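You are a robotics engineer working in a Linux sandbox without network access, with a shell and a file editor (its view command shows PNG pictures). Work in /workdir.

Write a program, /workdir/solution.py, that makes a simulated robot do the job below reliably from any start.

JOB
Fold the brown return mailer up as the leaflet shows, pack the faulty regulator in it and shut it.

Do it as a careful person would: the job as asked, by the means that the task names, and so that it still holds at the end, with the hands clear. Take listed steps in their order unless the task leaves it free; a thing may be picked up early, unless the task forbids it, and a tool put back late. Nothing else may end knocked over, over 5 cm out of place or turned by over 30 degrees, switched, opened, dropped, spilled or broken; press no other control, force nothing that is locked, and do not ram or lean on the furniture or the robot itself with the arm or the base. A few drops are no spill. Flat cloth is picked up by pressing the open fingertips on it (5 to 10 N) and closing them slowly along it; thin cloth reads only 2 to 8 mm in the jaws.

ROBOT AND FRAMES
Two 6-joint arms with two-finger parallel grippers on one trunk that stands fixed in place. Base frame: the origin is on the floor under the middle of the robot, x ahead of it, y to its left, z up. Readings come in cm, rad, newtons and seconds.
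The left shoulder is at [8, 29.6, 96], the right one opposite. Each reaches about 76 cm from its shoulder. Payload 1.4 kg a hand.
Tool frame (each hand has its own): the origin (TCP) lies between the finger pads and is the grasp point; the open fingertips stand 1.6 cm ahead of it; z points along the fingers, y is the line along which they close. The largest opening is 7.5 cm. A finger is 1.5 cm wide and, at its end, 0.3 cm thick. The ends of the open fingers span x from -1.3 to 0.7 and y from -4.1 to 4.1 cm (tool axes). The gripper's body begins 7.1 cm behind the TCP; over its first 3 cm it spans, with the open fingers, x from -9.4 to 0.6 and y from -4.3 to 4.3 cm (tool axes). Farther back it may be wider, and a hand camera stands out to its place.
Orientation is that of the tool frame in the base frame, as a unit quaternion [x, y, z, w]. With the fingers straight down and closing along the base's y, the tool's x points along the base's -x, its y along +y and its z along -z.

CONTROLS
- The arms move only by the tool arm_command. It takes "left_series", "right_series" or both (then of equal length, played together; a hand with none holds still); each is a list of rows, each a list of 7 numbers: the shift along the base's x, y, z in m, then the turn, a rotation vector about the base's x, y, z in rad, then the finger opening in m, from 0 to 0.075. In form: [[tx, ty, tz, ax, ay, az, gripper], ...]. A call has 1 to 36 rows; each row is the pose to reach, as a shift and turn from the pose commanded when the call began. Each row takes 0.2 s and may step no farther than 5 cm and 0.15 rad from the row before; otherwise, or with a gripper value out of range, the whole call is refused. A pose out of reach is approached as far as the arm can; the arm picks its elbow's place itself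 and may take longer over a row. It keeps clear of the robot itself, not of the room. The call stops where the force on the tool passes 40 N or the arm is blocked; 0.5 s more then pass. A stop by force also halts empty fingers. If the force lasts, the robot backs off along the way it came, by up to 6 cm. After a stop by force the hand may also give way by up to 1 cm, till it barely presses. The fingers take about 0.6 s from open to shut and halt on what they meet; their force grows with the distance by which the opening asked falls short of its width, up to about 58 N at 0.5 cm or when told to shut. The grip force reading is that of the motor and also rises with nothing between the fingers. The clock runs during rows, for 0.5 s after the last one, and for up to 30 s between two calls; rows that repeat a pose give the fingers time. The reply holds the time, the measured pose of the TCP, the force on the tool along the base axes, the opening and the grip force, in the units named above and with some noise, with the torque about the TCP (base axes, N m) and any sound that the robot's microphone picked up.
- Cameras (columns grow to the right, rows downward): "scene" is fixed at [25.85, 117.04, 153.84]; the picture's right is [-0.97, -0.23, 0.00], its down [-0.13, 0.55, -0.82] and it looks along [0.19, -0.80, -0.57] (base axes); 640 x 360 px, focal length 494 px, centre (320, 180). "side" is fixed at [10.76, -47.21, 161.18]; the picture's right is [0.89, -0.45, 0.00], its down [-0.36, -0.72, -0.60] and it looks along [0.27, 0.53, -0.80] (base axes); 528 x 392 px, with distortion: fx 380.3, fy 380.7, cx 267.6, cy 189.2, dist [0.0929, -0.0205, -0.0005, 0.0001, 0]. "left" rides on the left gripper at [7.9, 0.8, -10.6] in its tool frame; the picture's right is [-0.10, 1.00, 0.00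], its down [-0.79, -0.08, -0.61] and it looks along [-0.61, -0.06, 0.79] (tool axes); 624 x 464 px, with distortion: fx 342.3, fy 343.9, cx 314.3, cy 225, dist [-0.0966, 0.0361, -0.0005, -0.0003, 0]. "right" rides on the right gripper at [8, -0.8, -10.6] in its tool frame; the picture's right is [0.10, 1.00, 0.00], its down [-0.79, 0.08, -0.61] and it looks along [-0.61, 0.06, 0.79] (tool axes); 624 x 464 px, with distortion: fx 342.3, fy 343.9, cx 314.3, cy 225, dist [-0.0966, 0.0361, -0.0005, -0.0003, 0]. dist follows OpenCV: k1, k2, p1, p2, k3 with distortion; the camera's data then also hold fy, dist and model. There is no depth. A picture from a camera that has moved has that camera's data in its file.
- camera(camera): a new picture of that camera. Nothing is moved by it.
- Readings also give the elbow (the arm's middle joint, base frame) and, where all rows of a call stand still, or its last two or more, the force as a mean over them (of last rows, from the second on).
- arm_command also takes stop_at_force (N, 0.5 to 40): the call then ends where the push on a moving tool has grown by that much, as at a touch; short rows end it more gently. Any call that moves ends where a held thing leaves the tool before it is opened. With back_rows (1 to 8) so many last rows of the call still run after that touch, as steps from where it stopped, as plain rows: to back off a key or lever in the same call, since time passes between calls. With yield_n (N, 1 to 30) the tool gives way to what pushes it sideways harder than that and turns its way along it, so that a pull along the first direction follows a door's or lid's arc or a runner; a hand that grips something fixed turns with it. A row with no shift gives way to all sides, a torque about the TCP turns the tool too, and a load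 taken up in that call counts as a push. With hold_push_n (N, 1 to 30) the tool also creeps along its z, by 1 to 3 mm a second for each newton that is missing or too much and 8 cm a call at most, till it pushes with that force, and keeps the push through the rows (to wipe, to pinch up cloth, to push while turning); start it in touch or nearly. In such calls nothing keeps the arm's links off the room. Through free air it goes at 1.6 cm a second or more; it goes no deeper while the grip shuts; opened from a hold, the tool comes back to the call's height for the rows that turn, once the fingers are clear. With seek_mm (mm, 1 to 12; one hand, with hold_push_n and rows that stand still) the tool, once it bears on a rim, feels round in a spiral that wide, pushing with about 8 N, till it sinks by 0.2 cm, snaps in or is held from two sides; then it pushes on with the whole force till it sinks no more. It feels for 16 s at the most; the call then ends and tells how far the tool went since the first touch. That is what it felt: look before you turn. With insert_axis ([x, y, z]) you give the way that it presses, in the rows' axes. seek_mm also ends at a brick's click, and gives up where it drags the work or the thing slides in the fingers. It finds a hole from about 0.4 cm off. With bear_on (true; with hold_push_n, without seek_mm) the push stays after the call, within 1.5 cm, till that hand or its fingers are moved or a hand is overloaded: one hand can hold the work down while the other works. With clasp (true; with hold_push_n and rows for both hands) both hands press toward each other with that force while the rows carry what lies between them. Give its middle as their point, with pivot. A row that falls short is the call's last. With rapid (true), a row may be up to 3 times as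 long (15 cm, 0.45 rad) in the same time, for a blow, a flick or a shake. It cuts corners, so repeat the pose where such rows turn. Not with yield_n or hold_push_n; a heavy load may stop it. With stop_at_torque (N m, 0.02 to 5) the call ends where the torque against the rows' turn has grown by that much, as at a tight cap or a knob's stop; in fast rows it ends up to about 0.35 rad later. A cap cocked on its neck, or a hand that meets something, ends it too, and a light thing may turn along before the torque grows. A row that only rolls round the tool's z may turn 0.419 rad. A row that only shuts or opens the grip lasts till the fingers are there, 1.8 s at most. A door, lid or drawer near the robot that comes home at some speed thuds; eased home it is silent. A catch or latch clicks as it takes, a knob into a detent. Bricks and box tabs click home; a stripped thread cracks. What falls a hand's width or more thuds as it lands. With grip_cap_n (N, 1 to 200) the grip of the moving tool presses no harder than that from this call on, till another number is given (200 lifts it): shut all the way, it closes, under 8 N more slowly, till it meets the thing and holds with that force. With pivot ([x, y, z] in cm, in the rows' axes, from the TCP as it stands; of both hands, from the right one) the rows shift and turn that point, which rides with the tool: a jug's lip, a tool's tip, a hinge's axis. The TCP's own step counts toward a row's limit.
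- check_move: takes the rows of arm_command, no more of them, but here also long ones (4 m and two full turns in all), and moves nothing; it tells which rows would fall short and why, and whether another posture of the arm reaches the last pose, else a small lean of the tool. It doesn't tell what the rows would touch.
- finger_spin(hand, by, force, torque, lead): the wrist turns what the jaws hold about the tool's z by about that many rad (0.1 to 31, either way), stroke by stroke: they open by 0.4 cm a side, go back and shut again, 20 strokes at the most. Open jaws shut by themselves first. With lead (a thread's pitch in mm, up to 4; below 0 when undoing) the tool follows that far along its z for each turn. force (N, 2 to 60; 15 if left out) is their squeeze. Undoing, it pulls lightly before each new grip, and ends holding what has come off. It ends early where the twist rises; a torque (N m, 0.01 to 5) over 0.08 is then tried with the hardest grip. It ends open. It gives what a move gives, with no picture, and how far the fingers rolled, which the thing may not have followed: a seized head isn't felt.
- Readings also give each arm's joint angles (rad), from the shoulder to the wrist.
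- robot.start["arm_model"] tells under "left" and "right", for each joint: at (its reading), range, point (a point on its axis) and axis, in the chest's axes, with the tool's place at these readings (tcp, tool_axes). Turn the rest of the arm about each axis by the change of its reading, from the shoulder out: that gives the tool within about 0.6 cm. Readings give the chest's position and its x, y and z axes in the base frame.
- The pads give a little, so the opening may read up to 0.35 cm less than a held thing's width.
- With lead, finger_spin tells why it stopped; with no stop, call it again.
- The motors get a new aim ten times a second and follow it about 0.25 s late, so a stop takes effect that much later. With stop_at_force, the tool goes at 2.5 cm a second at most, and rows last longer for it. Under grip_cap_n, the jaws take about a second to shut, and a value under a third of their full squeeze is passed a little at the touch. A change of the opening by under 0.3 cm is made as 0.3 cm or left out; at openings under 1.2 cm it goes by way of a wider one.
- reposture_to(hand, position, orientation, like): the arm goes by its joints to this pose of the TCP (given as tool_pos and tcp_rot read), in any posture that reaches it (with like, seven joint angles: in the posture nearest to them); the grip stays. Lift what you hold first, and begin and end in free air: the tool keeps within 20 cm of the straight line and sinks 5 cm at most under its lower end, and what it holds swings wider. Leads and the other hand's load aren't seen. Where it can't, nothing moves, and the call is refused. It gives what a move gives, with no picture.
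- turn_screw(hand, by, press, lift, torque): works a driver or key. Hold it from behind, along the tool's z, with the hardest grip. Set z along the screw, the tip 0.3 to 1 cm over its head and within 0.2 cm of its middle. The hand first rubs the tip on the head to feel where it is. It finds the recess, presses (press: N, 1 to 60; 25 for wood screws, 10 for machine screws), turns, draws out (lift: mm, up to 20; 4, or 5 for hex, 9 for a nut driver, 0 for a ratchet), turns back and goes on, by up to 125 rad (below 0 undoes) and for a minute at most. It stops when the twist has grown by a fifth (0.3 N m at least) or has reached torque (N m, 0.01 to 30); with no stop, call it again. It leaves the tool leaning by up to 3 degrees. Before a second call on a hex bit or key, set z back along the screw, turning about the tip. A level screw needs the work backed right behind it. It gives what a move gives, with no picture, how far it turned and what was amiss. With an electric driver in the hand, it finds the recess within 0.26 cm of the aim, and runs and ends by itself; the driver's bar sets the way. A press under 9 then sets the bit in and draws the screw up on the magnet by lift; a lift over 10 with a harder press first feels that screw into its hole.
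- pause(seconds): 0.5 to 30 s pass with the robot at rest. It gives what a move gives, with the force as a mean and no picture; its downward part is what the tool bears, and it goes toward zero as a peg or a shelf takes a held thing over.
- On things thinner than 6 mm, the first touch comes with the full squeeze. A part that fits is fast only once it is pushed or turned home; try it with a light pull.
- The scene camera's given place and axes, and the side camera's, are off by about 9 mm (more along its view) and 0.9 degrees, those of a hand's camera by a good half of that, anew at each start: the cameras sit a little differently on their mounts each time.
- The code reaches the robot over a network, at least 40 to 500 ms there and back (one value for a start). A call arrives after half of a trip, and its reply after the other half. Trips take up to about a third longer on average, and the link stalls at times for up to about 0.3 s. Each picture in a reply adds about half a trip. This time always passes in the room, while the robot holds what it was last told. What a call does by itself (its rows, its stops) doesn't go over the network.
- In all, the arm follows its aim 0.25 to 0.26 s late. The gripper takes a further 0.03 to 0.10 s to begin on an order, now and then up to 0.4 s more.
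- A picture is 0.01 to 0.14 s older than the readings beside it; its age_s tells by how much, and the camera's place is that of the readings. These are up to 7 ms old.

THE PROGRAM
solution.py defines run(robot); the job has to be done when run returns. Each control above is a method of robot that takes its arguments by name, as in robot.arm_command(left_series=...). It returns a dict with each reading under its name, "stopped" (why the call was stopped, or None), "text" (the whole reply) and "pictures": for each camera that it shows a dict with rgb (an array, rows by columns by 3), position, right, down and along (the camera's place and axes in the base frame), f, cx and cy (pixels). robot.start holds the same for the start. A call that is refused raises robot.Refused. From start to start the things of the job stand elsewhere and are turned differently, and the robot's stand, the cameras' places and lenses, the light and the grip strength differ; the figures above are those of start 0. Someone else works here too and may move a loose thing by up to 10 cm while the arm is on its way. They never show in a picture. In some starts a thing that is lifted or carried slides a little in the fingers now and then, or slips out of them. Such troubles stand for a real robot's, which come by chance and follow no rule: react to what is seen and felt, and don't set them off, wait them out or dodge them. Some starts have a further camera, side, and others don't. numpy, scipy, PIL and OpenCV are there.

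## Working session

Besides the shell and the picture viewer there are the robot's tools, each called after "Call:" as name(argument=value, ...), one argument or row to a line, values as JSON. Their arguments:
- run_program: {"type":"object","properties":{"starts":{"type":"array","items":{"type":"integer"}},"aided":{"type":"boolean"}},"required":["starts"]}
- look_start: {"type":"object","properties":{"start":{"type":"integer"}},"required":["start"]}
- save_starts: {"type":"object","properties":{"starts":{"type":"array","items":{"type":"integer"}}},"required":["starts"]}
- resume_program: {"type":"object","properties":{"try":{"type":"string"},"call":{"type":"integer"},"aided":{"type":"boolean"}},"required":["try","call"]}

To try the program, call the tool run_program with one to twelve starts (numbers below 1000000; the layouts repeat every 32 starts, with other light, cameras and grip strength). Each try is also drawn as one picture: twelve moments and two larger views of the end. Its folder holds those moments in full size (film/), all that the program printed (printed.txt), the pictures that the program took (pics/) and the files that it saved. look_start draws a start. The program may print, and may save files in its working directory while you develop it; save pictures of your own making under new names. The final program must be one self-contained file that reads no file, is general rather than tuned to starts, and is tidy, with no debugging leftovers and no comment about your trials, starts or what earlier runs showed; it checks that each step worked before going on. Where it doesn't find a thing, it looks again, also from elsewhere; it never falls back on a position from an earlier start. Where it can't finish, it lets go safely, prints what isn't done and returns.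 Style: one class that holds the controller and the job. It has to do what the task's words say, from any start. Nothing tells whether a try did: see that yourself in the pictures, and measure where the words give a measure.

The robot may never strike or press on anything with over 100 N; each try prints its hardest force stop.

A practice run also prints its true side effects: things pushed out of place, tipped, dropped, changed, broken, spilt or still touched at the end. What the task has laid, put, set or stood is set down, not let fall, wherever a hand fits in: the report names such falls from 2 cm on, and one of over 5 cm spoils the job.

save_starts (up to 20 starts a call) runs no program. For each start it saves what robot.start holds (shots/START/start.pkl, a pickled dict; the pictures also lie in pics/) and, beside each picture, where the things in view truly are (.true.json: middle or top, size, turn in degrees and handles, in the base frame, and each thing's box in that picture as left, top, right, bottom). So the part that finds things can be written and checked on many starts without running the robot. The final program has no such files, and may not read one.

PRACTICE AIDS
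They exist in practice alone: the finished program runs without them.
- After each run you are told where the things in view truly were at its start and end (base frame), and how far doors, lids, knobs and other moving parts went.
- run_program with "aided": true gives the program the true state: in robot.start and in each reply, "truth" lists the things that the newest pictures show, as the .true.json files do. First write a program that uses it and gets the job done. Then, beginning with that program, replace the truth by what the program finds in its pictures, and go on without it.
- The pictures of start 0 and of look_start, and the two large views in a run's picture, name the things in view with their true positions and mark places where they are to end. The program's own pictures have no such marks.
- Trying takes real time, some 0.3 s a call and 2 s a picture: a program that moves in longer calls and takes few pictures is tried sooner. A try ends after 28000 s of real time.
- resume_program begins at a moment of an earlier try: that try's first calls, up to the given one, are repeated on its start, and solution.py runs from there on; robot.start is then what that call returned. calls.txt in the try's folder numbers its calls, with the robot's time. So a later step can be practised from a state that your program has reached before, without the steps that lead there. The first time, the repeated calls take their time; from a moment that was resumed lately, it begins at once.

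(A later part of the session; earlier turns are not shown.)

Call:
run_program(
  starts=[176,177,178,179,180,181],
)

```text
start 176: the program ran to its end; ended at 946 s after 354 calls; force stops 0; side effects: none; picture: runs/151_start176/film.png
truly, at the start (base frame, cm): brown return mailer middle [53.6, 27.3, 74.1], turned 164.0 degrees; faulty regulator middle [50.9, -16.2, 76.0], turned 31.0 degrees; brown return mailer inside top [53.5, 26.9, 74.3], turned 164.0 degrees; brown return mailer right inner wall middle [36.3, 32.2, 74.1], turned to 0.0 degrees (shut 90.0, open 0.0); brown return mailer right wall top middle [39.1, 31.4, 74.1], turned to 0.0 degrees (shut 90.0, open 0.0); brown return mailer right back ear middle [40.3, 22.5, 74.1], turned to 0.0 degrees (shut 90.0, open 0.0); brown return mailer right outer wall middle [42.0, 30.6, 74.1], turned to -0.0 degrees (shut 90.0, open 0.0); brown return mailer right lid wing middle [39.4, 14.1, 74.1], turned to 0.0 degrees (shut 90.0, open 0.0); brown return mailer right front ear middle [44.7, 38.3, 74.1], turned to -0.0 degrees (shut 90.0, open 0.0); brown return mailer back wall middle [51.3, 19.3, 74.1], turned to -0.0 degrees (shut 90.0, open 0.0); brown return mailer lid middle [49.1, 11.5, 74.1], turned to -0.0 degrees (shut 90.0, open 0.0); brown return mailer front wall middle [55.8, 35.3, 74.1], turned to 0.0 degrees (shut 90.0, open 0.0); brown return mailer tuck flap middle [47.0, 4.0, 74.1], turned to -0.0 degrees (shut 90.0, open 0.0); brown return mailer left back ear middle [62.4, 16.4, 74.1], turned to 0.0 degrees (shut 90.0, open 0.0); brown return mailer left lid wing middle [58.9, 8.7, 74.1], turned to 0.0 degrees (shut 90.0, open 0.0); brown return mailer left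 outer wall middle [65.1, 24.1, 74.1], turned to -0.0 degrees (shut 90.0, open 0.0)
truly, at the end (base frame, cm): brown return mailer middle [44.5, 27.9, 74.1], turned -103.0 degrees; faulty regulator middle [41.9, 12.9, 75.6], turned 97.0 degrees; brown return mailer inside top [44.9, 27.8, 74.3], turned -103.0 degrees; brown return mailer left front ear middle [43.4, 37.4, 76.7], turned to 89.7 degrees (shut 90.0, open 0.0); brown return mailer left wall top middle [46.5, 36.7, 79.4], turned to 92.7 degrees (shut 90.0, open 0.0); brown return mailer left lid wing middle [52.3, 36.5, 85.1], turned to 0.2 degrees (shut 90.0, open 0.0); brown return mailer left outer wall middle [46.6, 37.0, 76.8], turned to 89.5 degrees (shut 90.0, open 0.0); brown return mailer left inner wall middle [46.4, 36.3, 76.8], turned to 86.5 degrees (shut 90.0, open 0.0); brown return mailer front wall middle [39.0, 29.2, 76.8], turned to 89.8 degrees (shut 90.0, open 0.0); brown return mailer tuck flap middle [49.2, 26.8, 92.6], turned to 21.8 degrees (shut 90.0, open 0.0); brown return mailer left back ear middle [49.6, 36.0, 76.7], turned to 89.5 degrees (shut 90.0, open 0.0); brown return mailer lid middle [50.0, 26.6, 84.9], turned to 0.1 degrees (shut 90.0, open 0.0); brown return mailer back wall middle [50.0, 26.6, 76.8], turned to 89.7 degrees (shut 90.0, open 0.0); brown return mailer right front ear middle [39.4, 19.9, 76.7], turned to 89.5 degrees (shut 90.0, open 0.0); brown return mailer right wall top middle [42.5, 19.1, 79.4], turned to 92.1 degrees (shut 90.0, open 0.0); brown return mailer right inner wall middle [42.5, 19.5, 76.8], turned to 87.1 degrees (shut 90.0, open 0.0)
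truly, parts that move: brown return mailer right inner wall turns from 90 (shut) to 0 (open) degrees: 0 at the start, 0 to 105.9 on the way, 87.1 at the end; brown return mailer right wall top turns from 90 (shut) to 0 (open) degrees: 0 at the start, -0.4 to 99.3 on the way, 92.1 at the end; brown return mailer right back ear turns from 90 (shut) to 0 (open) degrees: 0 at the start, -49.3 to 148 on the way, 89.5 at the end; brown return mailer right outer wall turns from 90 (shut) to 0 (open) degrees: -0 at the start, -0.1 to 90.5 on the way, 89.5 at the end; brown return mailer right lid wing turns from 90 (shut) to 0 (open) degrees: 0 at the start, 0 to 0.4 on the way, 0.3 at the end; brown return mailer right front ear turns from 90 (shut) to 0 (open) degrees: -0 at the start, -0 to 151.2 on the way, 89.5 at the end; brown return mailer back wall turns from 90 (shut) to 0 (open) degrees: -0 at the start, -0.1 to 151.9 on the way, 89.7 at the end; brown return mailer lid turns from 90 (shut) to 0 (open) degrees: -0 at the start, -9.8 to 16.7 on the way, 0.1 at the end
Trouble while folding the crease "tuck": the mailer is not as expected
Trouble while folding the crease "tuck": the mailer is not as expected
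Trouble while folding the crease "tuck": the mailer is not as expected
Trouble while folding the crease "tuck": the mailer is not as expected
Not done: folding the crease "tuck", and all that comes after it.

start 177: the program ran to its end; ended at 1117 s after 395 calls; force stops 0; side effects: none; picture: runs/151_start177/film.png
truly, at the start (base frame, cm): brown return mailer middle [40.9, 6.8, 74.1], turned -77.0 degrees; faulty regulator middle [54.7, -33.8, 76.0], turned 29.0 degrees; brown return mailer inside top [41.3, 6.9, 74.3], turned -77.0 degrees; brown return mailer left front ear middle [30.3, 16.0, 74.1], turned to -0.0 degrees (shut 90.0, open 0.0); brown return mailer front wall middle [32.8, 4.9, 74.1], turned to 0.0 degrees (shut 90.0, open 0.0); brown return mailer left outer wall middle [38.1, 18.5, 74.1], turned to -0.0 degrees (shut 90.0, open 0.0); brown return mailer left wall top middle [37.4, 21.4, 74.1], turned to 0.0 degrees (shut 90.0, open 0.0); brown return mailer left inner wall middle [36.8, 24.2, 74.1], turned to 0.0 degrees (shut 90.0, open 0.0); brown return mailer left back ear middle [46.2, 19.8, 74.1], turned to 0.0 degrees (shut 90.0, open 0.0); brown return mailer right front ear middle [35.6, -6.3, 74.1], turned to -0.0 degrees (shut 90.0, open 0.0); brown return mailer back wall middle [49.0, 8.7, 74.1], turned to -0.0 degrees (shut 90.0, open 0.0); brown return mailer right outer wall middle [43.7, -4.9, 74.1], turned to -0.0 degrees (shut 90.0, open 0.0); brown return mailer right wall top middle [44.4, -7.8, 74.1], turned to 0.0 degrees (shut 90.0, open 0.0); brown return mailer right back ear middle [51.5, -2.5, 74.1], turned to 0.0 degrees (shut 90.0, open 0.0); brown return mailer left lid wing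 middle [54.7, 20.5, 74.1], turned to 0.0 degrees (shut 90.0, open 0.0); brown return mailer right inner wall middle [45.0, -10.7, 74.1], turned to 0.0 degrees (shut 90.0, open 0.0)
truly, at the end (base frame, cm): brown return mailer middle [41.4, 11.7, 74.1], turned -89.0 degrees; faulty regulator middle [41.4, 11.9, 75.9], turned 92.0 degrees; brown return mailer inside top [41.8, 11.7, 74.3], turned -89.0 degrees; regulator tray middle [54.4, -33.9, 74.7], turned 29.0 degrees; brown return mailer left wall top middle [41.4, 20.7, 79.4], turned to 92.3 degrees (shut 90.0, open 0.0); brown return mailer left front ear middle [38.2, 20.7, 76.7], turned to 89.5 degrees (shut 90.0, open 0.0); brown return mailer left outer wall middle [41.4, 21.1, 76.8], turned to 89.5 degrees (shut 90.0, open 0.0); brown return mailer left inner wall middle [41.4, 20.3, 76.8], turned to 86.9 degrees (shut 90.0, open 0.0); brown return mailer left lid wing middle [41.4, 19.8, 77.3], turned to 93.1 degrees (shut 90.0, open 0.0); brown return mailer left back ear middle [44.5, 20.8, 76.6], turned to 89.5 degrees (shut 90.0, open 0.0); brown return mailer front wall middle [35.8, 11.7, 76.8], turned to 89.2 degrees (shut 90.0, open 0.0); brown return mailer tuck flap middle [36.1, 11.7, 76.7], turned to 88.4 degrees (shut 90.0, open 0.0); brown return mailer lid middle [41.5, 11.7, 79.2], turned to 91.1 degrees (shut 90.0, open 0.0); brown return mailer back wall middle [47.0, 11.8, 76.8], turned to 91.3 degrees (shut 90.0, open 0.0)
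truly, parts that move: brown return mailer left front ear turns from 90 (shut) to 0 (open) degrees: -0 at the start, -0 to 160.6 on the way, 89.5 at the end; brown return mailer front wall turns from 90 (shut) to 0 (open) degrees: 0 at the start, 0 to 100.5 on the way, 89.2 at the end; brown return mailer left outer wall turns from 90 (shut) to 0 (open) degrees: -0 at the start, -0 to 90.5 on the way, 89.5 at the end; brown return mailer left wall top turns from 90 (shut) to 0 (open) degrees: 0 at the start, 0 to 98.3 on the way, 92.3 at the end; brown return mailer left inner wall turns from 90 (shut) to 0 (open) degrees: 0 at the start, 0 to 107.5 on the way, 86.9 at the end; brown return mailer left back ear turns from 90 (shut) to 0 (open) degrees: 0 at the start, -45.1 to 146.5 on the way, 89.5 at the end; brown return mailer right front ear turns from 90 (shut) to 0 (open) degrees: -0 at the start, -0 to 158.9 on the way, 89.5 at the end; brown return mailer back wall turns from 90 (shut) to 0 (open) degrees: -0 at the start, -0.2 to 150.8 on the way, 91.3 at the end
The regulator is packed and the mailer is shut.

start 178: the program ran to its end; ended at 1258 s after 418 calls; force stops 0; side effects: none; picture: runs/151_start178/film.png
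truly, at the start (base frame, cm): brown return mailer middle [42.5, 12.3, 74.1], turned -110.0 degrees; faulty regulator middle [53.0, -15.9, 76.0], turned 98.0 degrees; brown return mailer inside top [42.8, 12.1, 74.3], turned -110.0 degrees; brown return mailer front wall middle [34.7, 15.1, 74.1], turned to 0.0 degrees (shut 90.0, open 0.0); brown return mailer left front ear middle [38.8, 25.8, 74.1], turned to -0.0 degrees (shut 90.0, open 0.0); brown return mailer left outer wall middle [46.7, 23.5, 74.1], turned to -0.0 degrees (shut 90.0, open 0.0); brown return mailer right front ear middle [30.8, 4.4, 74.1], turned to -0.0 degrees (shut 90.0, open 0.0); brown return mailer left wall top middle [47.7, 26.3, 74.1], turned to 0.0 degrees (shut 90.0, open 0.0); brown return mailer left inner wall middle [48.7, 29.0, 74.1], turned to 0.0 degrees (shut 90.0, open 0.0); brown return mailer right outer wall middle [38.3, 1.0, 74.1], turned to -0.0 degrees (shut 90.0, open 0.0); brown return mailer back wall middle [50.3, 9.4, 74.1], turned to -0.0 degrees (shut 90.0, open 0.0); brown return mailer left back ear middle [54.1, 20.2, 74.1], turned to 0.0 degrees (shut 90.0, open 0.0); brown return mailer right wall top middle [37.3, -1.8, 74.1], turned to 0.0 degrees (shut 90.0, open 0.0); brown return mailer right back ear middle [46.1, -1.3, 74.1], turned to 0.0 degrees (shut 90.0, open 0.0); brown return mailer right inner wall middle [36.2, -4.5, 74.1], turned to 0.0 degrees (shut 90.0, open 0.0); brown return mailer lid middle [57.9, 6.5, 74.1], turned to -0.0 degrees (shut 90.0, open 0.0)
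truly, at the end (base frame, cm): brown return mailer middle [39.9, 10.2, 74.1], turned -90.0 degrees; faulty regulator middle [40.2, 10.1, 75.9], turned 90.0 degrees; brown return mailer inside top [40.3, 10.2, 74.3], turned -90.0 degrees; brown return mailer left wall top middle [39.9, 19.2, 79.5], turned to 88.7 degrees (shut 90.0, open 0.0); brown return mailer left front ear middle [36.7, 19.2, 76.7], turned to 89.5 degrees (shut 90.0, open 0.0); brown return mailer left outer wall middle [39.9, 19.5, 76.8], turned to 89.5 degrees (shut 90.0, open 0.0); brown return mailer left inner wall middle [39.9, 18.8, 76.9], turned to 90.5 degrees (shut 90.0, open 0.0); brown return mailer left lid wing middle [40.0, 18.3, 77.3], turned to 93.5 degrees (shut 90.0, open 0.0); brown return mailer left back ear middle [43.1, 19.2, 76.6], turned to 89.5 degrees (shut 90.0, open 0.0); regulator tray middle [53.1, -16.3, 74.7], turned 98.0 degrees; brown return mailer lid middle [40.0, 10.2, 79.2], turned to 91.2 degrees (shut 90.0, open 0.0); brown return mailer front wall middle [34.2, 10.2, 76.8], turned to 89.3 degrees (shut 90.0, open 0.0); brown return mailer tuck flap middle [34.5, 10.2, 76.7], turned to 88.3 degrees (shut 90.0, open 0.0); brown return mailer back wall middle [45.5, 10.2, 76.8], turned to 91.2 degrees (shut 90.0, open 0.0)
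truly, parts that move: brown return mailer front wall turns from 90 (shut) to 0 (open) degrees: 0 at the start, 0 to 93.3 on the way, 89.3 at the end; brown return mailer left front ear turns from 90 (shut) to 0 (open) degrees: -0 at the start, -0 to 162.7 on the way, 89.5 at the end; brown return mailer left outer wall turns from 90 (shut) to 0 (open) degrees: -0 at the start, -0.1 to 90.5 on the way, 89.5 at the end; brown return mailer right front ear turns from 90 (shut) to 0 (open) degrees: -0 at the start, -0 to 165.6 on the way, 89.5 at the end; brown return mailer left wall top turns from 90 (shut) to 0 (open) degrees: 0 at the start, 0 to 98.3 on the way, 88.7 at the end; brown return mailer left inner wall turns from 90 (shut) to 0 (open) degrees: 0 at the start, 0 to 107.1 on the way, 90.5 at the end; brown return mailer right outer wall turns from 90 (shut) to 0 (open) degrees: -0 at the start, -0 to 90.5 on the way, 89.5 at the end; brown return mailer back wall turns from 90 (shut) to 0 (open) degrees: -0 at the start, -0.1 to 152.3 on the way, 91.2 at the end
The regulator is packed and the mailer is shut.

start 179: the program ran to its end; ended at 1136 s after 404 calls; force stops 0; side effects: none; picture: runs/151_start179/film.png
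truly, at the start (base frame, cm): brown return mailer middle [49.5, 19.9, 74.1], turned -32.0 degrees; faulty regulator middle [53.4, -25.6, 76.0], turned -50.0 degrees; brown return mailer inside top [49.7, 20.3, 74.3], turned -32.0 degrees; brown return mailer left inner wall middle [34.4, 29.6, 74.1], turned to 0.0 degrees (shut 90.0, open 0.0); brown return mailer left wall top middle [36.9, 28.0, 74.1], turned to 0.0 degrees (shut 90.0, open 0.0); brown return mailer left back ear middle [44.2, 33.0, 74.1], turned to 0.0 degrees (shut 90.0, open 0.0); brown return mailer left outer wall middle [39.4, 26.4, 74.1], turned to -0.0 degrees (shut 90.0, open 0.0); brown return mailer left lid wing middle [49.9, 39.3, 74.1], turned to 0.0 degrees (shut 90.0, open 0.0); regulator tray middle [53.1, -25.3, 74.7], turned -50.0 degrees; brown return mailer left front ear middle [35.4, 19.2, 74.1], turned to -0.0 degrees (shut 90.0, open 0.0)
truly, at the end (base frame, cm): brown return mailer middle [40.3, 11.3, 74.1], turned -87.0 degrees; faulty regulator middle [40.5, 12.3, 75.9], turned 85.0 degrees; brown return mailer inside top [40.7, 11.3, 74.3], turned -87.0 degrees; brown return mailer left wall top middle [39.9, 20.3, 79.4], turned to 92.3 degrees (shut 90.0, open 0.0); brown return mailer left front ear middle [36.7, 20.1, 76.7], turned to 89.5 degrees (shut 90.0, open 0.0); brown return mailer left outer wall middle [39.9, 20.6, 76.8], turned to 89.5 degrees (shut 90.0, open 0.0); brown return mailer left inner wall middle [39.9, 19.9, 76.8], turned to 86.9 degrees (shut 90.0, open 0.0); brown return mailer left lid wing middle [39.9, 19.3, 77.3], turned to 94.1 degrees (shut 90.0, open 0.0); regulator tray middle [53.1, -25.3, 74.7], turned -50.0 degrees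; brown return mailer left back ear middle [43.0, 20.4, 76.6], turned to 89.5 degrees (shut 90.0, open 0.0); brown return mailer lid middle [40.3, 11.3, 79.2], turned to 91.1 degrees (shut 90.0, open 0.0); brown return mailer front wall middle [34.6, 11.0, 76.8], turned to 89.1 degrees (shut 90.0, open 0.0); brown return mailer tuck flap middle [34.9, 11.0, 76.7], turned to 88.4 degrees (shut 90.0, open 0.0); brown return mailer back wall middle [45.9, 11.5, 76.8], turned to 91.3 degrees (shut 90.0, open 0.0)
truly, parts that move: brown return mailer left inner wall turns from 90 (shut) to 0 (open) degrees: 0 at the start, 0 to 106.3 on the way, 86.9 at the end; brown return mailer left wall top turns from 90 (shut) to 0 (open) degrees: 0 at the start, 0 to 98.3 on the way, 92.3 at the end; brown return mailer left back ear turns from 90 (shut) to 0 (open) degrees: 0 at the start, -44.3 to 146.4 on the way, 89.5 at the end; brown return mailer left outer wall turns from 90 (shut) to 0 (open) degrees: -0 at the start, -0.1 to 90.5 on the way, 89.5 at the end; brown return mailer left lid wing turns from 90 (shut) to 0 (open) degrees: 0 at the start, 0 to 157.8 on the way, 94.1 at the end; brown return mailer left front ear turns from 90 (shut) to 0 (open) degrees: -0 at the start, -0 to 165.6 on the way, 89.5 at the end; brown return mailer front wall turns from 90 (shut) to 0 (open) degrees: 0 at the start, 0 to 94.7 on the way, 89.1 at the end; brown return mailer back wall turns from 90 (shut) to 0 (open) degrees: -0 at the start, -0.1 to 150.6 on the way, 91.3 at the end
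The regulator is packed and the mailer is shut.

start 180: the program ran to its end; ended at 1143 s after 397 calls; force stops 0; side effects: none; picture: runs/151_start180/film.png
truly, at the start (base frame, cm): brown return mailer middle [46.5, 22.1, 74.1], turned -34.0 degrees; faulty regulator middle [60.0, -11.6, 76.0], turned 126.0 degrees; brown return mailer inside top [46.7, 22.5, 74.3], turned -34.0 degrees; brown return mailer left front ear middle [32.4, 21.9, 74.1], turned to -0.0 degrees (shut 90.0, open 0.0); brown return mailer left outer wall middle [36.6, 28.9, 74.1], turned to -0.0 degrees (shut 90.0, open 0.0); brown return mailer left wall top middle [34.1, 30.6, 74.1], turned to -0.0 degrees (shut 90.0, open 0.0); brown return mailer left inner wall middle [31.7, 32.2, 74.1], turned to -0.0 degrees (shut 90.0, open 0.0); brown return mailer front wall middle [41.8, 15.3, 74.1], turned to 0.0 degrees (shut 90.0, open 0.0); brown return mailer left back ear middle [41.6, 35.3, 74.1], turned to 0.0 degrees (shut 90.0, open 0.0); brown return mailer back wall middle [51.2, 29.0, 74.1], turned to -0.0 degrees (shut 90.0, open 0.0); brown return mailer right front ear middle [51.3, 8.9, 74.1], turned to -0.0 degrees (shut 90.0, open 0.0); brown return mailer left lid wing middle [47.5, 41.5, 74.1], turned to 0.0 degrees (shut 90.0, open 0.0); brown return mailer right outer wall middle [56.4, 15.3, 74.1], turned to -0.0 degrees (shut 90.0, open 0.0); brown return mailer lid middle [55.8, 35.7, 74.1], turned to -0.0 degrees (shut 90.0, open 0.0); brown return mailer right wall top middle [58.8, 13.7, 74.1], turned to 0.0 degrees (shut 90.0, open 0.0); brown return mailer right back ear middle [60.6, 22.4, 74.1], turned to 0.0 degrees (shut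 90.0, open 0.0)
truly, at the end (base frame, cm): brown return mailer middle [42.7, 11.9, 74.1], turned -85.0 degrees; faulty regulator middle [43.1, 11.5, 75.9], turned -106.0 degrees; brown return mailer inside top [43.1, 11.9, 74.3], turned -85.0 degrees; brown return mailer left wall top middle [42.0, 20.9, 79.4], turned to 92.1 degrees (shut 90.0, open 0.0); brown return mailer left front ear middle [38.8, 20.6, 76.7], turned to 89.5 degrees (shut 90.0, open 0.0); brown return mailer left outer wall middle [42.0, 21.2, 76.8], turned to 89.5 degrees (shut 90.0, open 0.0); brown return mailer left inner wall middle [42.0, 20.5, 76.8], turned to 87.2 degrees (shut 90.0, open 0.0); brown return mailer left lid wing middle [42.1, 20.0, 77.3], turned to 92.5 degrees (shut 90.0, open 0.0); brown return mailer left back ear middle [45.1, 21.1, 76.6], turned to 89.5 degrees (shut 90.0, open 0.0); brown return mailer lid middle [42.7, 11.9, 79.2], turned to 91.1 degrees (shut 90.0, open 0.0); brown return mailer front wall middle [37.0, 11.4, 76.8], turned to 89.2 degrees (shut 90.0, open 0.0); brown return mailer tuck flap middle [37.3, 11.5, 76.7], turned to 88.4 degrees (shut 90.0, open 0.0); brown return mailer back wall middle [48.3, 12.3, 76.8], turned to 91.3 degrees (shut 90.0, open 0.0)
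truly, parts that move: brown return mailer left front ear turns from 90 (shut) to 0 (open) degrees: -0 at the start, -0 to 164.4 on the way, 89.5 at the end; brown return mailer left outer wall turns from 90 (shut) to 0 (open) degrees: -0 at the start, -0.2 to 90.5 on the way, 89.5 at the end; brown return mailer left wall top turns from 90 (shut) to 0 (open) degrees: -0 at the start, -0 to 98.2 on the way, 92.1 at the end; brown return mailer left inner wall turns from 90 (shut) to 0 (open) degrees: -0 at the start, -0 to 110.9 on the way, 87.2 at the end; brown return mailer front wall turns from 90 (shut) to 0 (open) degrees: 0 at the start, 0 to 95.1 on the way, 89.2 at the end; brown return mailer left back ear turns from 90 (shut) to 0 (open) degrees: 0 at the start, -51.4 to 147.3 on the way, 89.5 at the end; brown return mailer back wall turns from 90 (shut) to 0 (open) degrees: -0 at the start, -0.1 to 152.5 on the way, 91.3 at the end; brown return mailer right front ear turns from 90 (shut) to 0 (open) degrees: -0 at the start, -0 to 154.9 on the way, 89.5 at the end
The regulator is packed and the mailer is shut.

start 181: the program ran to its end; ended at 1007 s after 369 calls; force stops 0; side effects: none; picture: runs/151_start181/film.png
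truly, at the start (base frame, cm): brown return mailer middle [44.0, 16.5, 74.1], turned -2.0 degrees; faulty regulator middle [47.3, -27.8, 76.0], turned 5.0 degrees; brown return mailer inside top [44.0, 16.9, 74.3], turned -2.0 degrees; brown return mailer left wall top middle [29.0, 16.9, 74.1], turned to 0.0 degrees (shut 90.0, open 0.0); brown return mailer left outer wall middle [32.0, 16.8, 74.1], turned to -0.0 degrees (shut 90.0, open 0.0); brown return mailer left inner wall middle [26.1, 17.0, 74.1], turned to 0.0 degrees (shut 90.0, open 0.0); brown return mailer left front ear middle [32.3, 8.6, 74.1], turned to -0.0 degrees (shut 90.0, open 0.0); brown return mailer left back ear middle [32.8, 25.0, 74.1], turned to 0.0 degrees (shut 90.0, open 0.0); brown return mailer front wall middle [43.8, 8.2, 74.1], turned to 0.0 degrees (shut 90.0, open 0.0); brown return mailer back wall middle [44.2, 24.8, 74.1], turned to -0.0 degrees (shut 90.0, open 0.0); brown return mailer left lid wing middle [34.3, 33.3, 74.1], turned to 0.0 degrees (shut 90.0, open 0.0); brown return mailer lid middle [44.4, 32.9, 74.1], turned to -0.0 degrees (shut 90.0, open 0.0); regulator tray middle [46.9, -27.8, 74.7], turned 5.0 degrees; brown return mailer right front ear middle [55.2, 8.0, 74.1], turned to -0.0 degrees (shut 90.0, open 0.0); brown return mailer right outer wall middle [56.0, 16.2, 74.1], turned to -0.0 degrees (shut 90.0, open 0.0); brown return mailer right back ear middle [55.7, 24.4, 74.1], turned to 0.0 degrees (shut 90.0, open 0.0)
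truly, at the end (base frame, cm): brown return mailer middle [42.9, 10.7, 74.1], turned -89.0 degrees; faulty regulator middle [43.1, 10.9, 75.9], turned 92.0 degrees; brown return mailer inside top [43.3, 10.7, 74.3], turned -89.0 degrees; regulator tray middle [46.9, -27.8, 74.7], turned 5.0 degrees; brown return mailer left wall top middle [42.7, 19.7, 79.4], turned to 91.4 degrees (shut 90.0, open 0.0); brown return mailer left front ear middle [39.5, 19.6, 76.7], turned to 89.5 degrees (shut 90.0, open 0.0); brown return mailer left outer wall middle [42.7, 20.0, 76.8], turned to 89.5 degrees (shut 90.0, open 0.0); brown return mailer left inner wall middle [42.7, 19.3, 76.8], turned to 87.8 degrees (shut 90.0, open 0.0); brown return mailer left lid wing middle [42.7, 18.8, 77.3], turned to 92.0 degrees (shut 90.0, open 0.0); brown return mailer left back ear middle [45.8, 19.8, 76.6], turned to 89.5 degrees (shut 90.0, open 0.0); brown return mailer front wall middle [37.2, 10.6, 76.8], turned to 89.1 degrees (shut 90.0, open 0.0); brown return mailer tuck flap middle [37.5, 10.6, 76.7], turned to 88.5 degrees (shut 90.0, open 0.0); brown return mailer lid middle [42.9, 10.7, 79.2], turned to 91.0 degrees (shut 90.0, open 0.0)
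truly, parts that move: brown return mailer left wall top turns from 90 (shut) to 0 (open) degrees: 0 at the start, 0 to 98.6 on the way, 91.4 at the end; brown return mailer left outer wall turns from 90 (shut) to 0 (open) degrees: -0 at the start, -0 to 90.5 on the way, 89.5 at the end; brown return mailer left inner wall turns from 90 (shut) to 0 (open) degrees: 0 at the start, 0 to 101 on the way, 87.8 at the end; brown return mailer left front ear turns from 90 (shut) to 0 (open) degrees: -0 at the start, -0 to 164.3 on the way, 89.5 at the end; brown return mailer left back ear turns from 90 (shut) to 0 (open) degrees: 0 at the start, -49.2 to 150.3 on the way, 89.5 at the end; brown return mailer front wall turns from 90 (shut) to 0 (open) degrees: 0 at the start, 0 to 100.7 on the way, 89.1 at the end; brown return mailer back wall turns from 90 (shut) to 0 (open) degrees: -0 at the start, -0 to 151.9 on the way, 91.4 at the end; brown return mailer left lid wing turns from 90 (shut) to 0 (open) degrees: 0 at the start, 0 to 154.7 on the way, 92 at the end
The regulator is packed and the mailer is shut.
```

```bash
cd /workdir; ls runs/151_start176 runs/151_start176/pics | head -80; cat runs/151_start176/printed.txt; cmp solution.py dev/final_151.py && echo same
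```

```text
runs/151_start176:
calls.txt
film
film.png
pics
printed.txt
solution.py

runs/151_start176/pics:
000_left.json
000_left.png
000_right.json
000_right.png
000_scene.json
000_scene.png
000_side.json
000_side.png
005_left.json
005_left.png
010_left.json
010_left.png
014_left.json
014_left.png
018_left.json
018_left.png
024_right.json
024_right.png
028_right.json
028_right.png
031_right.json
031_right.png
036_right.json
036_right.png
040_right.json
040_right.png
047_right.json
047_right.png
056_left.json
056_left.png
063_right.json
063_right.png
072_left.json
072_left.png
079_right.json
079_right.png
088_left.json
088_left.png
094_right.json
094_right.png
103_left.json
103_left.png
109_right.json
109_right.png
118_left.json
118_left.png
121_left.json
121_left.png
124_left.json
124_left.png
128_left.json
128_left.png
131_left.json
131_left.png
136_right.json
136_right.png
139_right.json
139_right.png
142_right.json
142_right.png
146_right.json
146_right.png
150_left.json
150_left.png
158_left.json
158_left.png
161_left.json
161_left.png
165_right.json
165_right.png
178_left.json
Trouble while folding the crease "tuck": the mailer is not as expected
Trouble while folding the crease "tuck": the mailer is not as expected
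Trouble while folding the crease "tuck": the mailer is not as expected
Trouble while folding the crease "tuck": the mailer is not as expected
Not done: folding the crease "tuck", and all that comes after it.
same
```

View /workdir/runs/151_start176/film.png

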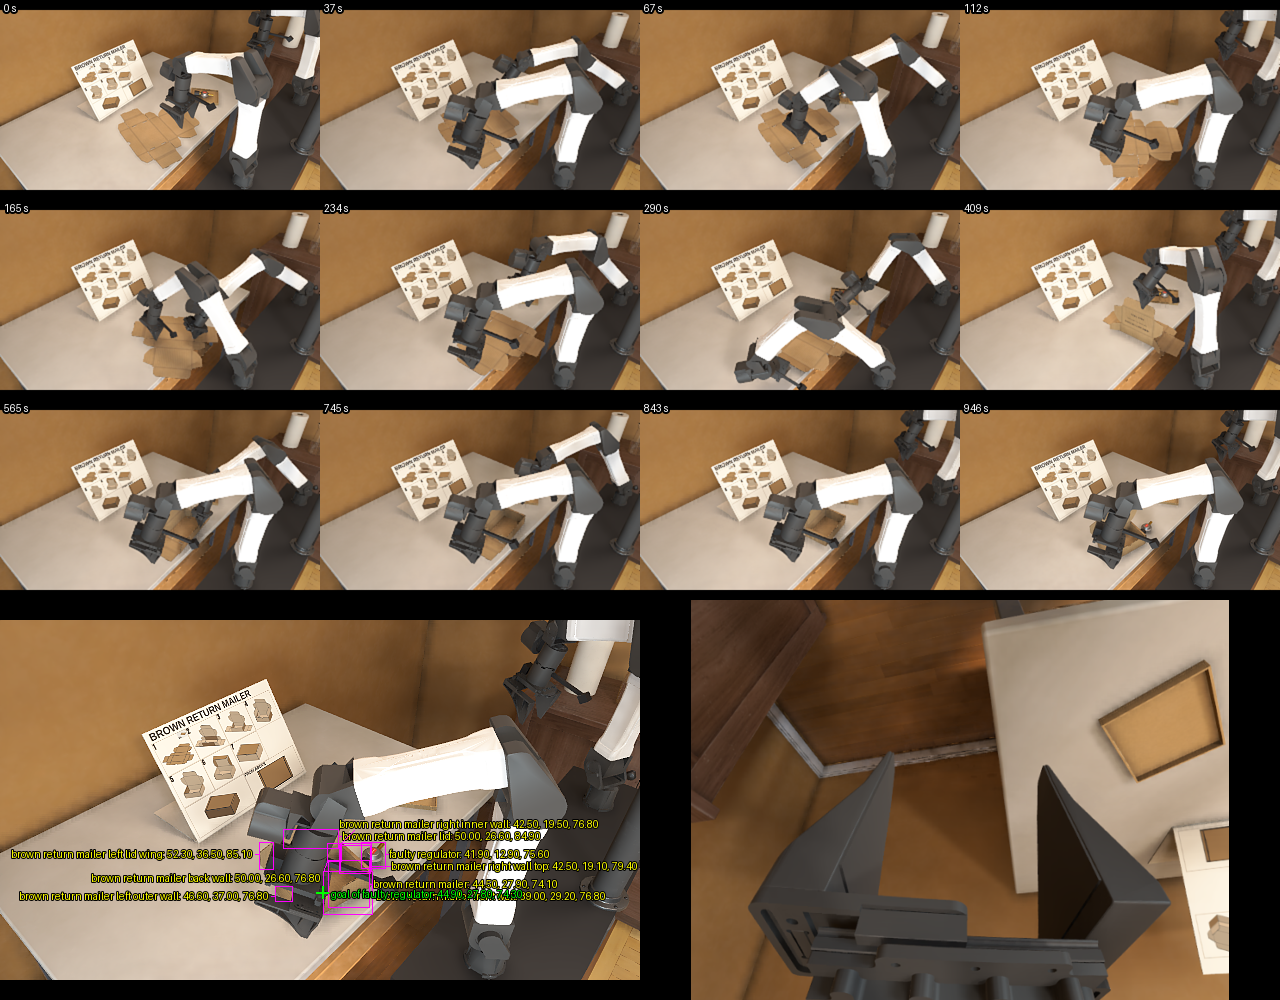

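```bash
cd /workdir; wc -l runs/151_start176/calls.txt; tail -90 runs/151_start176/calls.txt | cut -c1-170; ls runs/151_start176/pics | grep png | tail -22 | tr '\n' ' '; ls runs/151_start176/film
```

```text
354 runs/151_start176/calls.txt
265 722.3 s arm_command
266 733.0 s pause
267 736.2 s arm_command
268 738.8 s arm_command
269 740.2 s pause
270 740.5 s camera
271 745.4 s arm_command
272 749.0 s arm_command
273 750.4 s pause
274 750.6 s camera
275 754.4 s arm_command
276 756.2 s arm_command
277 759.4 s arm_command
278 760.7 s pause
279 761.0 s camera
280 765.3 s arm_command
281 766.6 s pause
282 766.9 s camera
283 769.5 s arm_command
284 771.0 s arm_command
285 773.1 s arm_command
286 780.2 s arm_command
287 801.0 s pause
288 803.4 s arm_command
289 805.5 s arm_command
290 807.7 s arm_command
291 810.5 s arm_command
292 811.6 s arm_command
293 813.0 s pause
294 813.2 s camera
295 817.7 s arm_command
296 828.5 s pause
297 831.7 s arm_command
298 834.1 s arm_command
299 837.1 s arm_command
300 838.5 s pause
301 838.7 s camera
302 843.4 s arm_command
303 847.8 s arm_command
304 849.2 s pause
305 849.5 s camera
306 852.2 s arm_command
307 853.6 s pause
308 853.8 s camera
309 855.8 s arm_command
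310 857.1 s pause
311 857.4 s camera
312 859.9 s arm_command
313 861.3 s pause
314 861.7 s camera
315 864.4 s arm_command
316 866.3 s arm_command
317 873.7 s arm_command
318 875.6 s arm_command
319 878.5 s arm_command
320 881.4 s arm_command
321 882.8 s pause
322 883.0 s camera
323 885.1 s arm_command
324 886.4 s pause
325 886.7 s camera
326 891.7 s arm_command
327 896.3 s arm_command
328 897.7 s pause
329 898.0 s camera
330 902.6 s arm_command
331 905.4 s arm_command
332 906.7 s pause
333 907.0 s camera
334 912.3 s arm_command
335 914.8 s arm_command
336 916.2 s pause
337 916.5 s camera
338 919.4 s arm_command
339 921.5 s arm_command
340 922.9 s pause
341 923.2 s camera
342 925.9 s arm_command
343 928.2 s arm_command
344 929.5 s pause
345 930.0 s camera
346 932.9 s arm_command
347 935.1 s arm_command
348 936.5 s pause
349 936.8 s camera
350 939.4 s arm_command
351 941.8 s arm_command
352 943.1 s pause
353 943.4 s camera
354 946.3 s arm_command
293_right.png 300_right.png 312_right.png 318_left.png 323_right.png 328_left.png 331_left.png 344_left.png 351_right.png 356_right.png 359_right.png 362_right.png 365_right.png 373_right.png 376_right.png 381_left.png 385_left.png 389_left.png 393_left.png 397_left.png 401_left.png 406_left.png 00_0s.png
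01_37s.png
02_67s.png
03_112s.png
04_165s.png
05_234s.png
06_290s.png
07_409s.png
08_565s.png
09_745s.png
10_843s.png
11_946s.png
```

```bash
cd /workdir; sed -n 25,300p src/job.py
```

```text
def change_of(begin, end):
    """From one stand (x, y, turn) to another, turning the shorter way."""
    return np.r_[end[:2] - begin[:2], rad(wrap(deg(end[2] - begin[2])))]


class Job:
    # ---- the job

    def do_job(self):
        try:
            self.achieve('finding the blank and the regulator', self.survey)
            self.achieve('laying the blank out', self.lay_out)
            self.achieve('measuring the arms against the blank', lambda: self.calibrate(CALIBRATION_VIEWS))
            self.fold('tuck', 11, 9, self.peel_tuck)
            self.fold('back', 35, 28, self.raise_back_wall)
            self.fold('back', 80, 70, self.fold_back_wall)
            self.fold('front', 48, 42, self.raise_front_wall)
            for side in 'RL':
                for wall in ('front', 'back'):
                    self.fold(wall + 'ear' + side, 80, 65, self.fold_ear, wall, side)
            for side in 'RL':
                self.clicks = 0
                self.achieve('rolling in a side wall', lambda: self.lock_side(side), lambda: self.locked(side),
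                             **{'outer' + side: 50, 'top' + side: 50, 'inner' + side: 50})
            self.achieve('packing the regulator', self.pack, self.packed)
            self.fold('tuck', 58, 50, self.fold_tuck)
            for side in 'RL':
                self.fold('wing' + side, 25, 20, self.start_wing, side)
                self.fold('wing' + side, 83, 78, self.fold_wing, side)
            self.achieve('shutting the lid', self.shut_lid, lambda: self.angle('lid') > 84, lid=55, tuck=60)
            print('The regulator is packed and the mailer is shut.')
        except Hitch as task:
            print(f'Not done: {task}, and all that comes after it.')
        self.withdraw()

    def achieve(self, task, work, done=None, **creases):
        """Work until it is done; after a hitch, get clear and look anew at the mailer and at the creases, which may be left so."""
        upset = False
        print('==', self.stage, task, self.n)  # DEV
        for self.attempt in range(ATTEMPTS):
            try:
                if upset:
                    self.withdraw()
                    self.unsettle(6)
                    self.find_mailer(**creases)
                    if creases:
                        self.take_stock(*creases)
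                    upset = False
                self.before = self.x.copy()
                if not (done and done()):
                    work()
                if not done or done():
                    return
                print('   not yet', task, [round(self.angle(name)) for name in creases])  # DEV
                upset = self.attempt > 0
            except self.troubles as hitch:
                print(f'Trouble while {task}: {hitch}')
                self.trouble()  # DEV
                upset = True
        raise Hitch(task)

    def fold(self, name, wanted, least, work, *arguments):
        """Work a crease until it rests at the wanted angle; with each attempt a smaller one will do."""
        self.achieve(f'folding the crease "{name}"', lambda: work(*arguments),
                     lambda: self.angle(name) >= np.interp(self.attempt, [0, ATTEMPTS - 1], [wanted, least]), **{name: wanted})

    def withdraw(self):
        """Let go of everything and park both hands."""
        for hand in sorted(HANDS, key=lambda hand: hand == self.holder):
            for step in (self.release, self.park):
                try:
                    step(hand)
                except self.troubles as hitch:
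                    print(f'Trouble while withdrawing the {hand} hand: {hitch}')

    # ---- the mailer's frame: x along the floor, y toward the lid, z up from the table

    def angle(self, name):
        return deg(self.x[crease(name)])

    def locked(self, side):
        return 'outer' + side in self.fixed

    def panel(self, name, **angles):
        """Turn and shift from the flat blank to a panel in the mailer's frame, if these creases stood so."""
        x = self.x.copy()
        x[POSE] = 0, 0, CARD / 2, 0, 0, 0
        for panel, angle in angles.items():
            x[crease(panel)] = rad(angle)
        R, t = panel_frames(x)
        return R[PANEL[name]], t[PANEL[name]]

    def on_panel(self, name, point, **angles):
        R, t = self.panel(name, **angles)
        return R @ point + t

    def placed(self, poses, stand=None):
        """Poses from the mailer's frame into the base frame."""
        x, y, yaw = self.x[STAND] if stand is None else stand
        frame = rotv(yaw * UP)
        return [pose._replace(place=vec(x, y, TABLE) + frame @ pose.place, turn=frame @ pose.turn, push=frame @ pose.push)
                for pose in poses]

    def at(self, *point):
        return vec(*self.x[:2], TABLE) + rotv(self.x[5] * UP) @ point

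    def off(self, stand):
        return np.linalg.norm(change_of(self.x[STAND], stand) * STAND_SCALE)

    # ---- finding things

    def survey(self):
        pics = [self.develop(camera, pic) for camera, pic in self.reply['pictures'].items()] if self.attempt == 0 else []
        if pics:
            stand, _ = max((self.search(pic, vec(46, 15, 0), 20, 180) for pic in pics), key=lambda found: found[1])
            print('  start', stand * (1, 1, 57.3), _)  # DEV
            self.expect(STAND, stand, (4, 4, rad(8)))
            for pic in pics:
                self.note_table_edge(pic)
        self.find_mailer()
        self.calibrate(CALIBRATION_VIEWS[:3])
        self.find_regulator()
        self.tray = self.regulator
        corners = stood(self.tray, TRAY_HALF * lattice([-1, 1], [-1, 1]))
        self.obstacles['tray'] = vec(*corners.min(0), TABLE), vec(*corners.max(0), TABLE + 1.4)
        self.obstacles['back of the table'] = vec(self.edge + CLEAR_DEPTH + 3, -60, TABLE), vec(150, 60, TABLE + 26)
        self.park('right')

    def find_mailer(self, **creases):
        """Look for the mailer, first where it was and then all over the table; these creases may or may not have been folded."""
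        cases = [{name: deg(x[crease(name)]) for name in creases} for x in (self.x, self.before) if creases] + [creases]
        for place in [self.at(0, 4, 0)[:2], *SEARCH_PLACES]:
            for hand in HANDS[::1 if place[1] > 0 else -1]:
                try:
                    pic = self.look_from_afar(hand, vec(*place, TABLE + 2), 38)
                except Hitch:
                    continue
                found = any(self.update(pic, guesses, *around) for around in ((14, 40), (24, 180)) for guesses in cases)
                self.compare(hand, cases[0])  # DEV
                self.park(hand)
                if found:
                    return
        raise Hitch('the mailer is not to be seen')

    def calibrate(self, views):
        for hand in HANDS:
            for swing, pitch, roll, distance in views:
                try:
                    pic = self.look_from_afar(hand, self.at(0, 3, 0), distance, swing, pitch, roll)
                except Hitch:
                    continue
                self.seat_camera(hand, pic)
                if self.update(pic, {}, 12, 24, touched=False):
                    self.note_table_edge(pic)
                self.compare(hand, {})  # DEV
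            self.park(hand)

    def find_regulator(self):
        """Look for the regulator, first where it was and then all over the table, and again from close above."""
        for place in ([] if self.regulator is None else [self.regulator[:2]]) + list(SEARCH_PLACES):
            hand = 'right' if place[1] < 30 else 'left'
            try:
                pic = self.look_from_afar(hand, vec(*place, TABLE + 2), 36)
                self.note_table_edge(pic)
                found = self.find_label(pic)
                if found is not None:
                    found = self.find_label(self.look_from_afar(hand, vec(*found[:2], LABEL_HEIGHT), 22, pitch=-8))
            except Hitch:
                continue
            if found is not None:
                self.regulator = found
                self.obstacles['regulator'] = vec(*found[:2] - 4, TABLE), vec(*found[:2] + 4, TABLE + 3.8)
                self.compare_regulator()  # DEV
                return
        raise Hitch('the regulator is not to be seen')

    def overview(self, hand, target=(0, 2, 5), **guesses):
        found = self.update(self.look_from_afar(hand, self.at(*target), 32), guesses, 6, 16)
        self.compare(hand, guesses)  # DEV
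        if not found:
            raise Hitch('the mailer is not as expected')

    def take_stock(self, *names):
        """Find how these creases stand, whatever has become of them."""
        hand, middle = WORKER.get(names[0][-1], 'left'), CORNERS[PANEL[names[0]]].mean(0) * (1, 1, 0)
        pic = self.look_from_afar(hand, self.at(*self.on_panel(names[0], middle)), 32)
        self.update(pic, {}, 6, 16)
        guesses = self.likeliest(pic, names)
        found = self.update(pic, guesses, 6, 16)
        self.compare(hand, guesses)  # DEV
        if not found:
            raise Hitch('the mailer is not as expected')

    # ---- common moves

    def approach(self, hand, make, moving=None, pinch=False, **options):
        """Go to the first of the poses and look, again if the mailer has moved; give the commands for the rest."""
        for _ in range(3):
            stand = self.x[STAND]
            self.travel(hand, self.plan(hand, self.placed(make()), moving, pinch)[0], **options)
            self.look(hand)
            if self.off(stand) < 1.5:
                return self.plan(hand, self.placed(make()), moving, pinch)[1:]
            self.loosen(STAND, vec(1.5, 1.5, rad(4)))
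        raise Hitch('the mailer keeps moving')

    def park(self, hand):
        place, heading = (vec(30, 48, 96), 30) if hand == 'left' else (vec(30, -42, 97), -15)
        if np.linalg.norm(self.read(hand)[0] - place) > 4:
            self.travel(hand, (place, down(heading, 15), None))

    def lift_off(self, hand, by=7):
        """Take a pressing hand off the card, opening it so that nothing clings to the fingertips."""
        (p, R), opening = self.read(hand), max(self.opening[hand], 2)
        self.move(hand, (p + 0.3 * UP, R, None), *[(p + 1.6 * UP, R, opening)] * 3, (p + 1.6 * UP - by * R[:, 2], R, opening), step=1.5)

    def release(self, hand):
        """Open the fingers a little and draw them back, if they are at the work."""
        (p, R), width = self.read(hand), self.reply[hand + '_width']
        if self.clearance(hand, self.joints(hand)[None], width)[0] < 2:
            opening = min(max(width + 1.5, 3.2), 7.5)
            self.move(hand, (p, R, None), *[(p, R, opening)] * 3, (p - 8 * R[:, 2], R, opening), step=2, grip_cap_n=200)
        if hand == self.holder:
            self.holder = None
            self.look(hand, front=90 if any(map(self.locked, SIDE)) else 62)

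    # ---- where the work is done

    def room(self, stands, points):
        """For each stand, how far these points of the flat blank keep from the tray and from the back of the table."""
        places = stood(stands, points)
        beyond = np.abs((places - self.tray[:2]) @ rotv(self.tray[2] * UP)[:2, :2]) - TRAY_HALF
        tray = np.linalg.norm(np.maximum(beyond, 0), axis=-1) + np.minimum(beyond.max(-1), 0)
        return np.minimum(tray, self.edge + CLEAR_DEPTH - places[..., 0]).min(-1)

    def first_stand(self):
        """Where the long walls are raised: the lid to the left."""
        y = np.arange(15, 30)
        stands = np.c_[np.full(len(y), max(np.clip(self.edge + 17, 38, 43), self.edge + 10)), y, rad(y - 12)]
        return stands[np.minimum(self.room(stands, OUTLINE), 5).argmax()]

    def second_stand(self):
        """Where the rest is done: the front wall toward the robot, as near the middle as the tray allows."""
        y = np.arange(11, 30)
        x = np.maximum(np.interp(y, [12, 24], [42, 39.5]), self.edge + 7.5)
        stands = np.c_[x, y, rad(-84 - 1.3 * (x - 42))]
        if self.locked('R'):
            room = self.room(stands, OUTLINE[(OUTLINE[:, 1] < 10) & (OUTLINE[:, 0] < 12)])
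        else:
            room = self.room(np.linspace(self.first_stand(), stands, 8), OUTLINE[OUTLINE[:, 1] < 6]).min(0)
        return stands[np.minimum(room, 1.5).argmax()]

    def lay_out(self, within=2.2):
        goal = self.first_stand()
        print('  goal', goal, self.second_stand(), 'edge', self.edge)  # DEV
        for _ in range(16):
            if self.off(goal) < within + self.attempt:
                return
            self.drag(*self.next_stroke(goal))
        raise Hitch('the blank does not follow')

    def next_stroke(self, goal, shortest=4.5):
        """The change to aim at and the fingers' paths; in a shorter stroke the arms would only bend."""
        for leg in self.first_legs(goal)[:60]:
            size = np.linalg.norm(leg * STAND_SCALE)
            lengths = (1.3 * size + 1.5) * 0.82 ** np.arange(14)
            for change in np.outer(lengths[lengths > shortest] / size, leg):
                paths = self.finger_paths(change)
                if paths:
                    return change, paths
        middle = self.at(0, 4.5, 0)[:2]
        change = np.r_[6 * unit((self.edge + 10, 10) - middle), 0]
        return change, {'left' if middle[1] > 0 else 'right': np.linspace(middle, middle + change[:2], 10)}
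```

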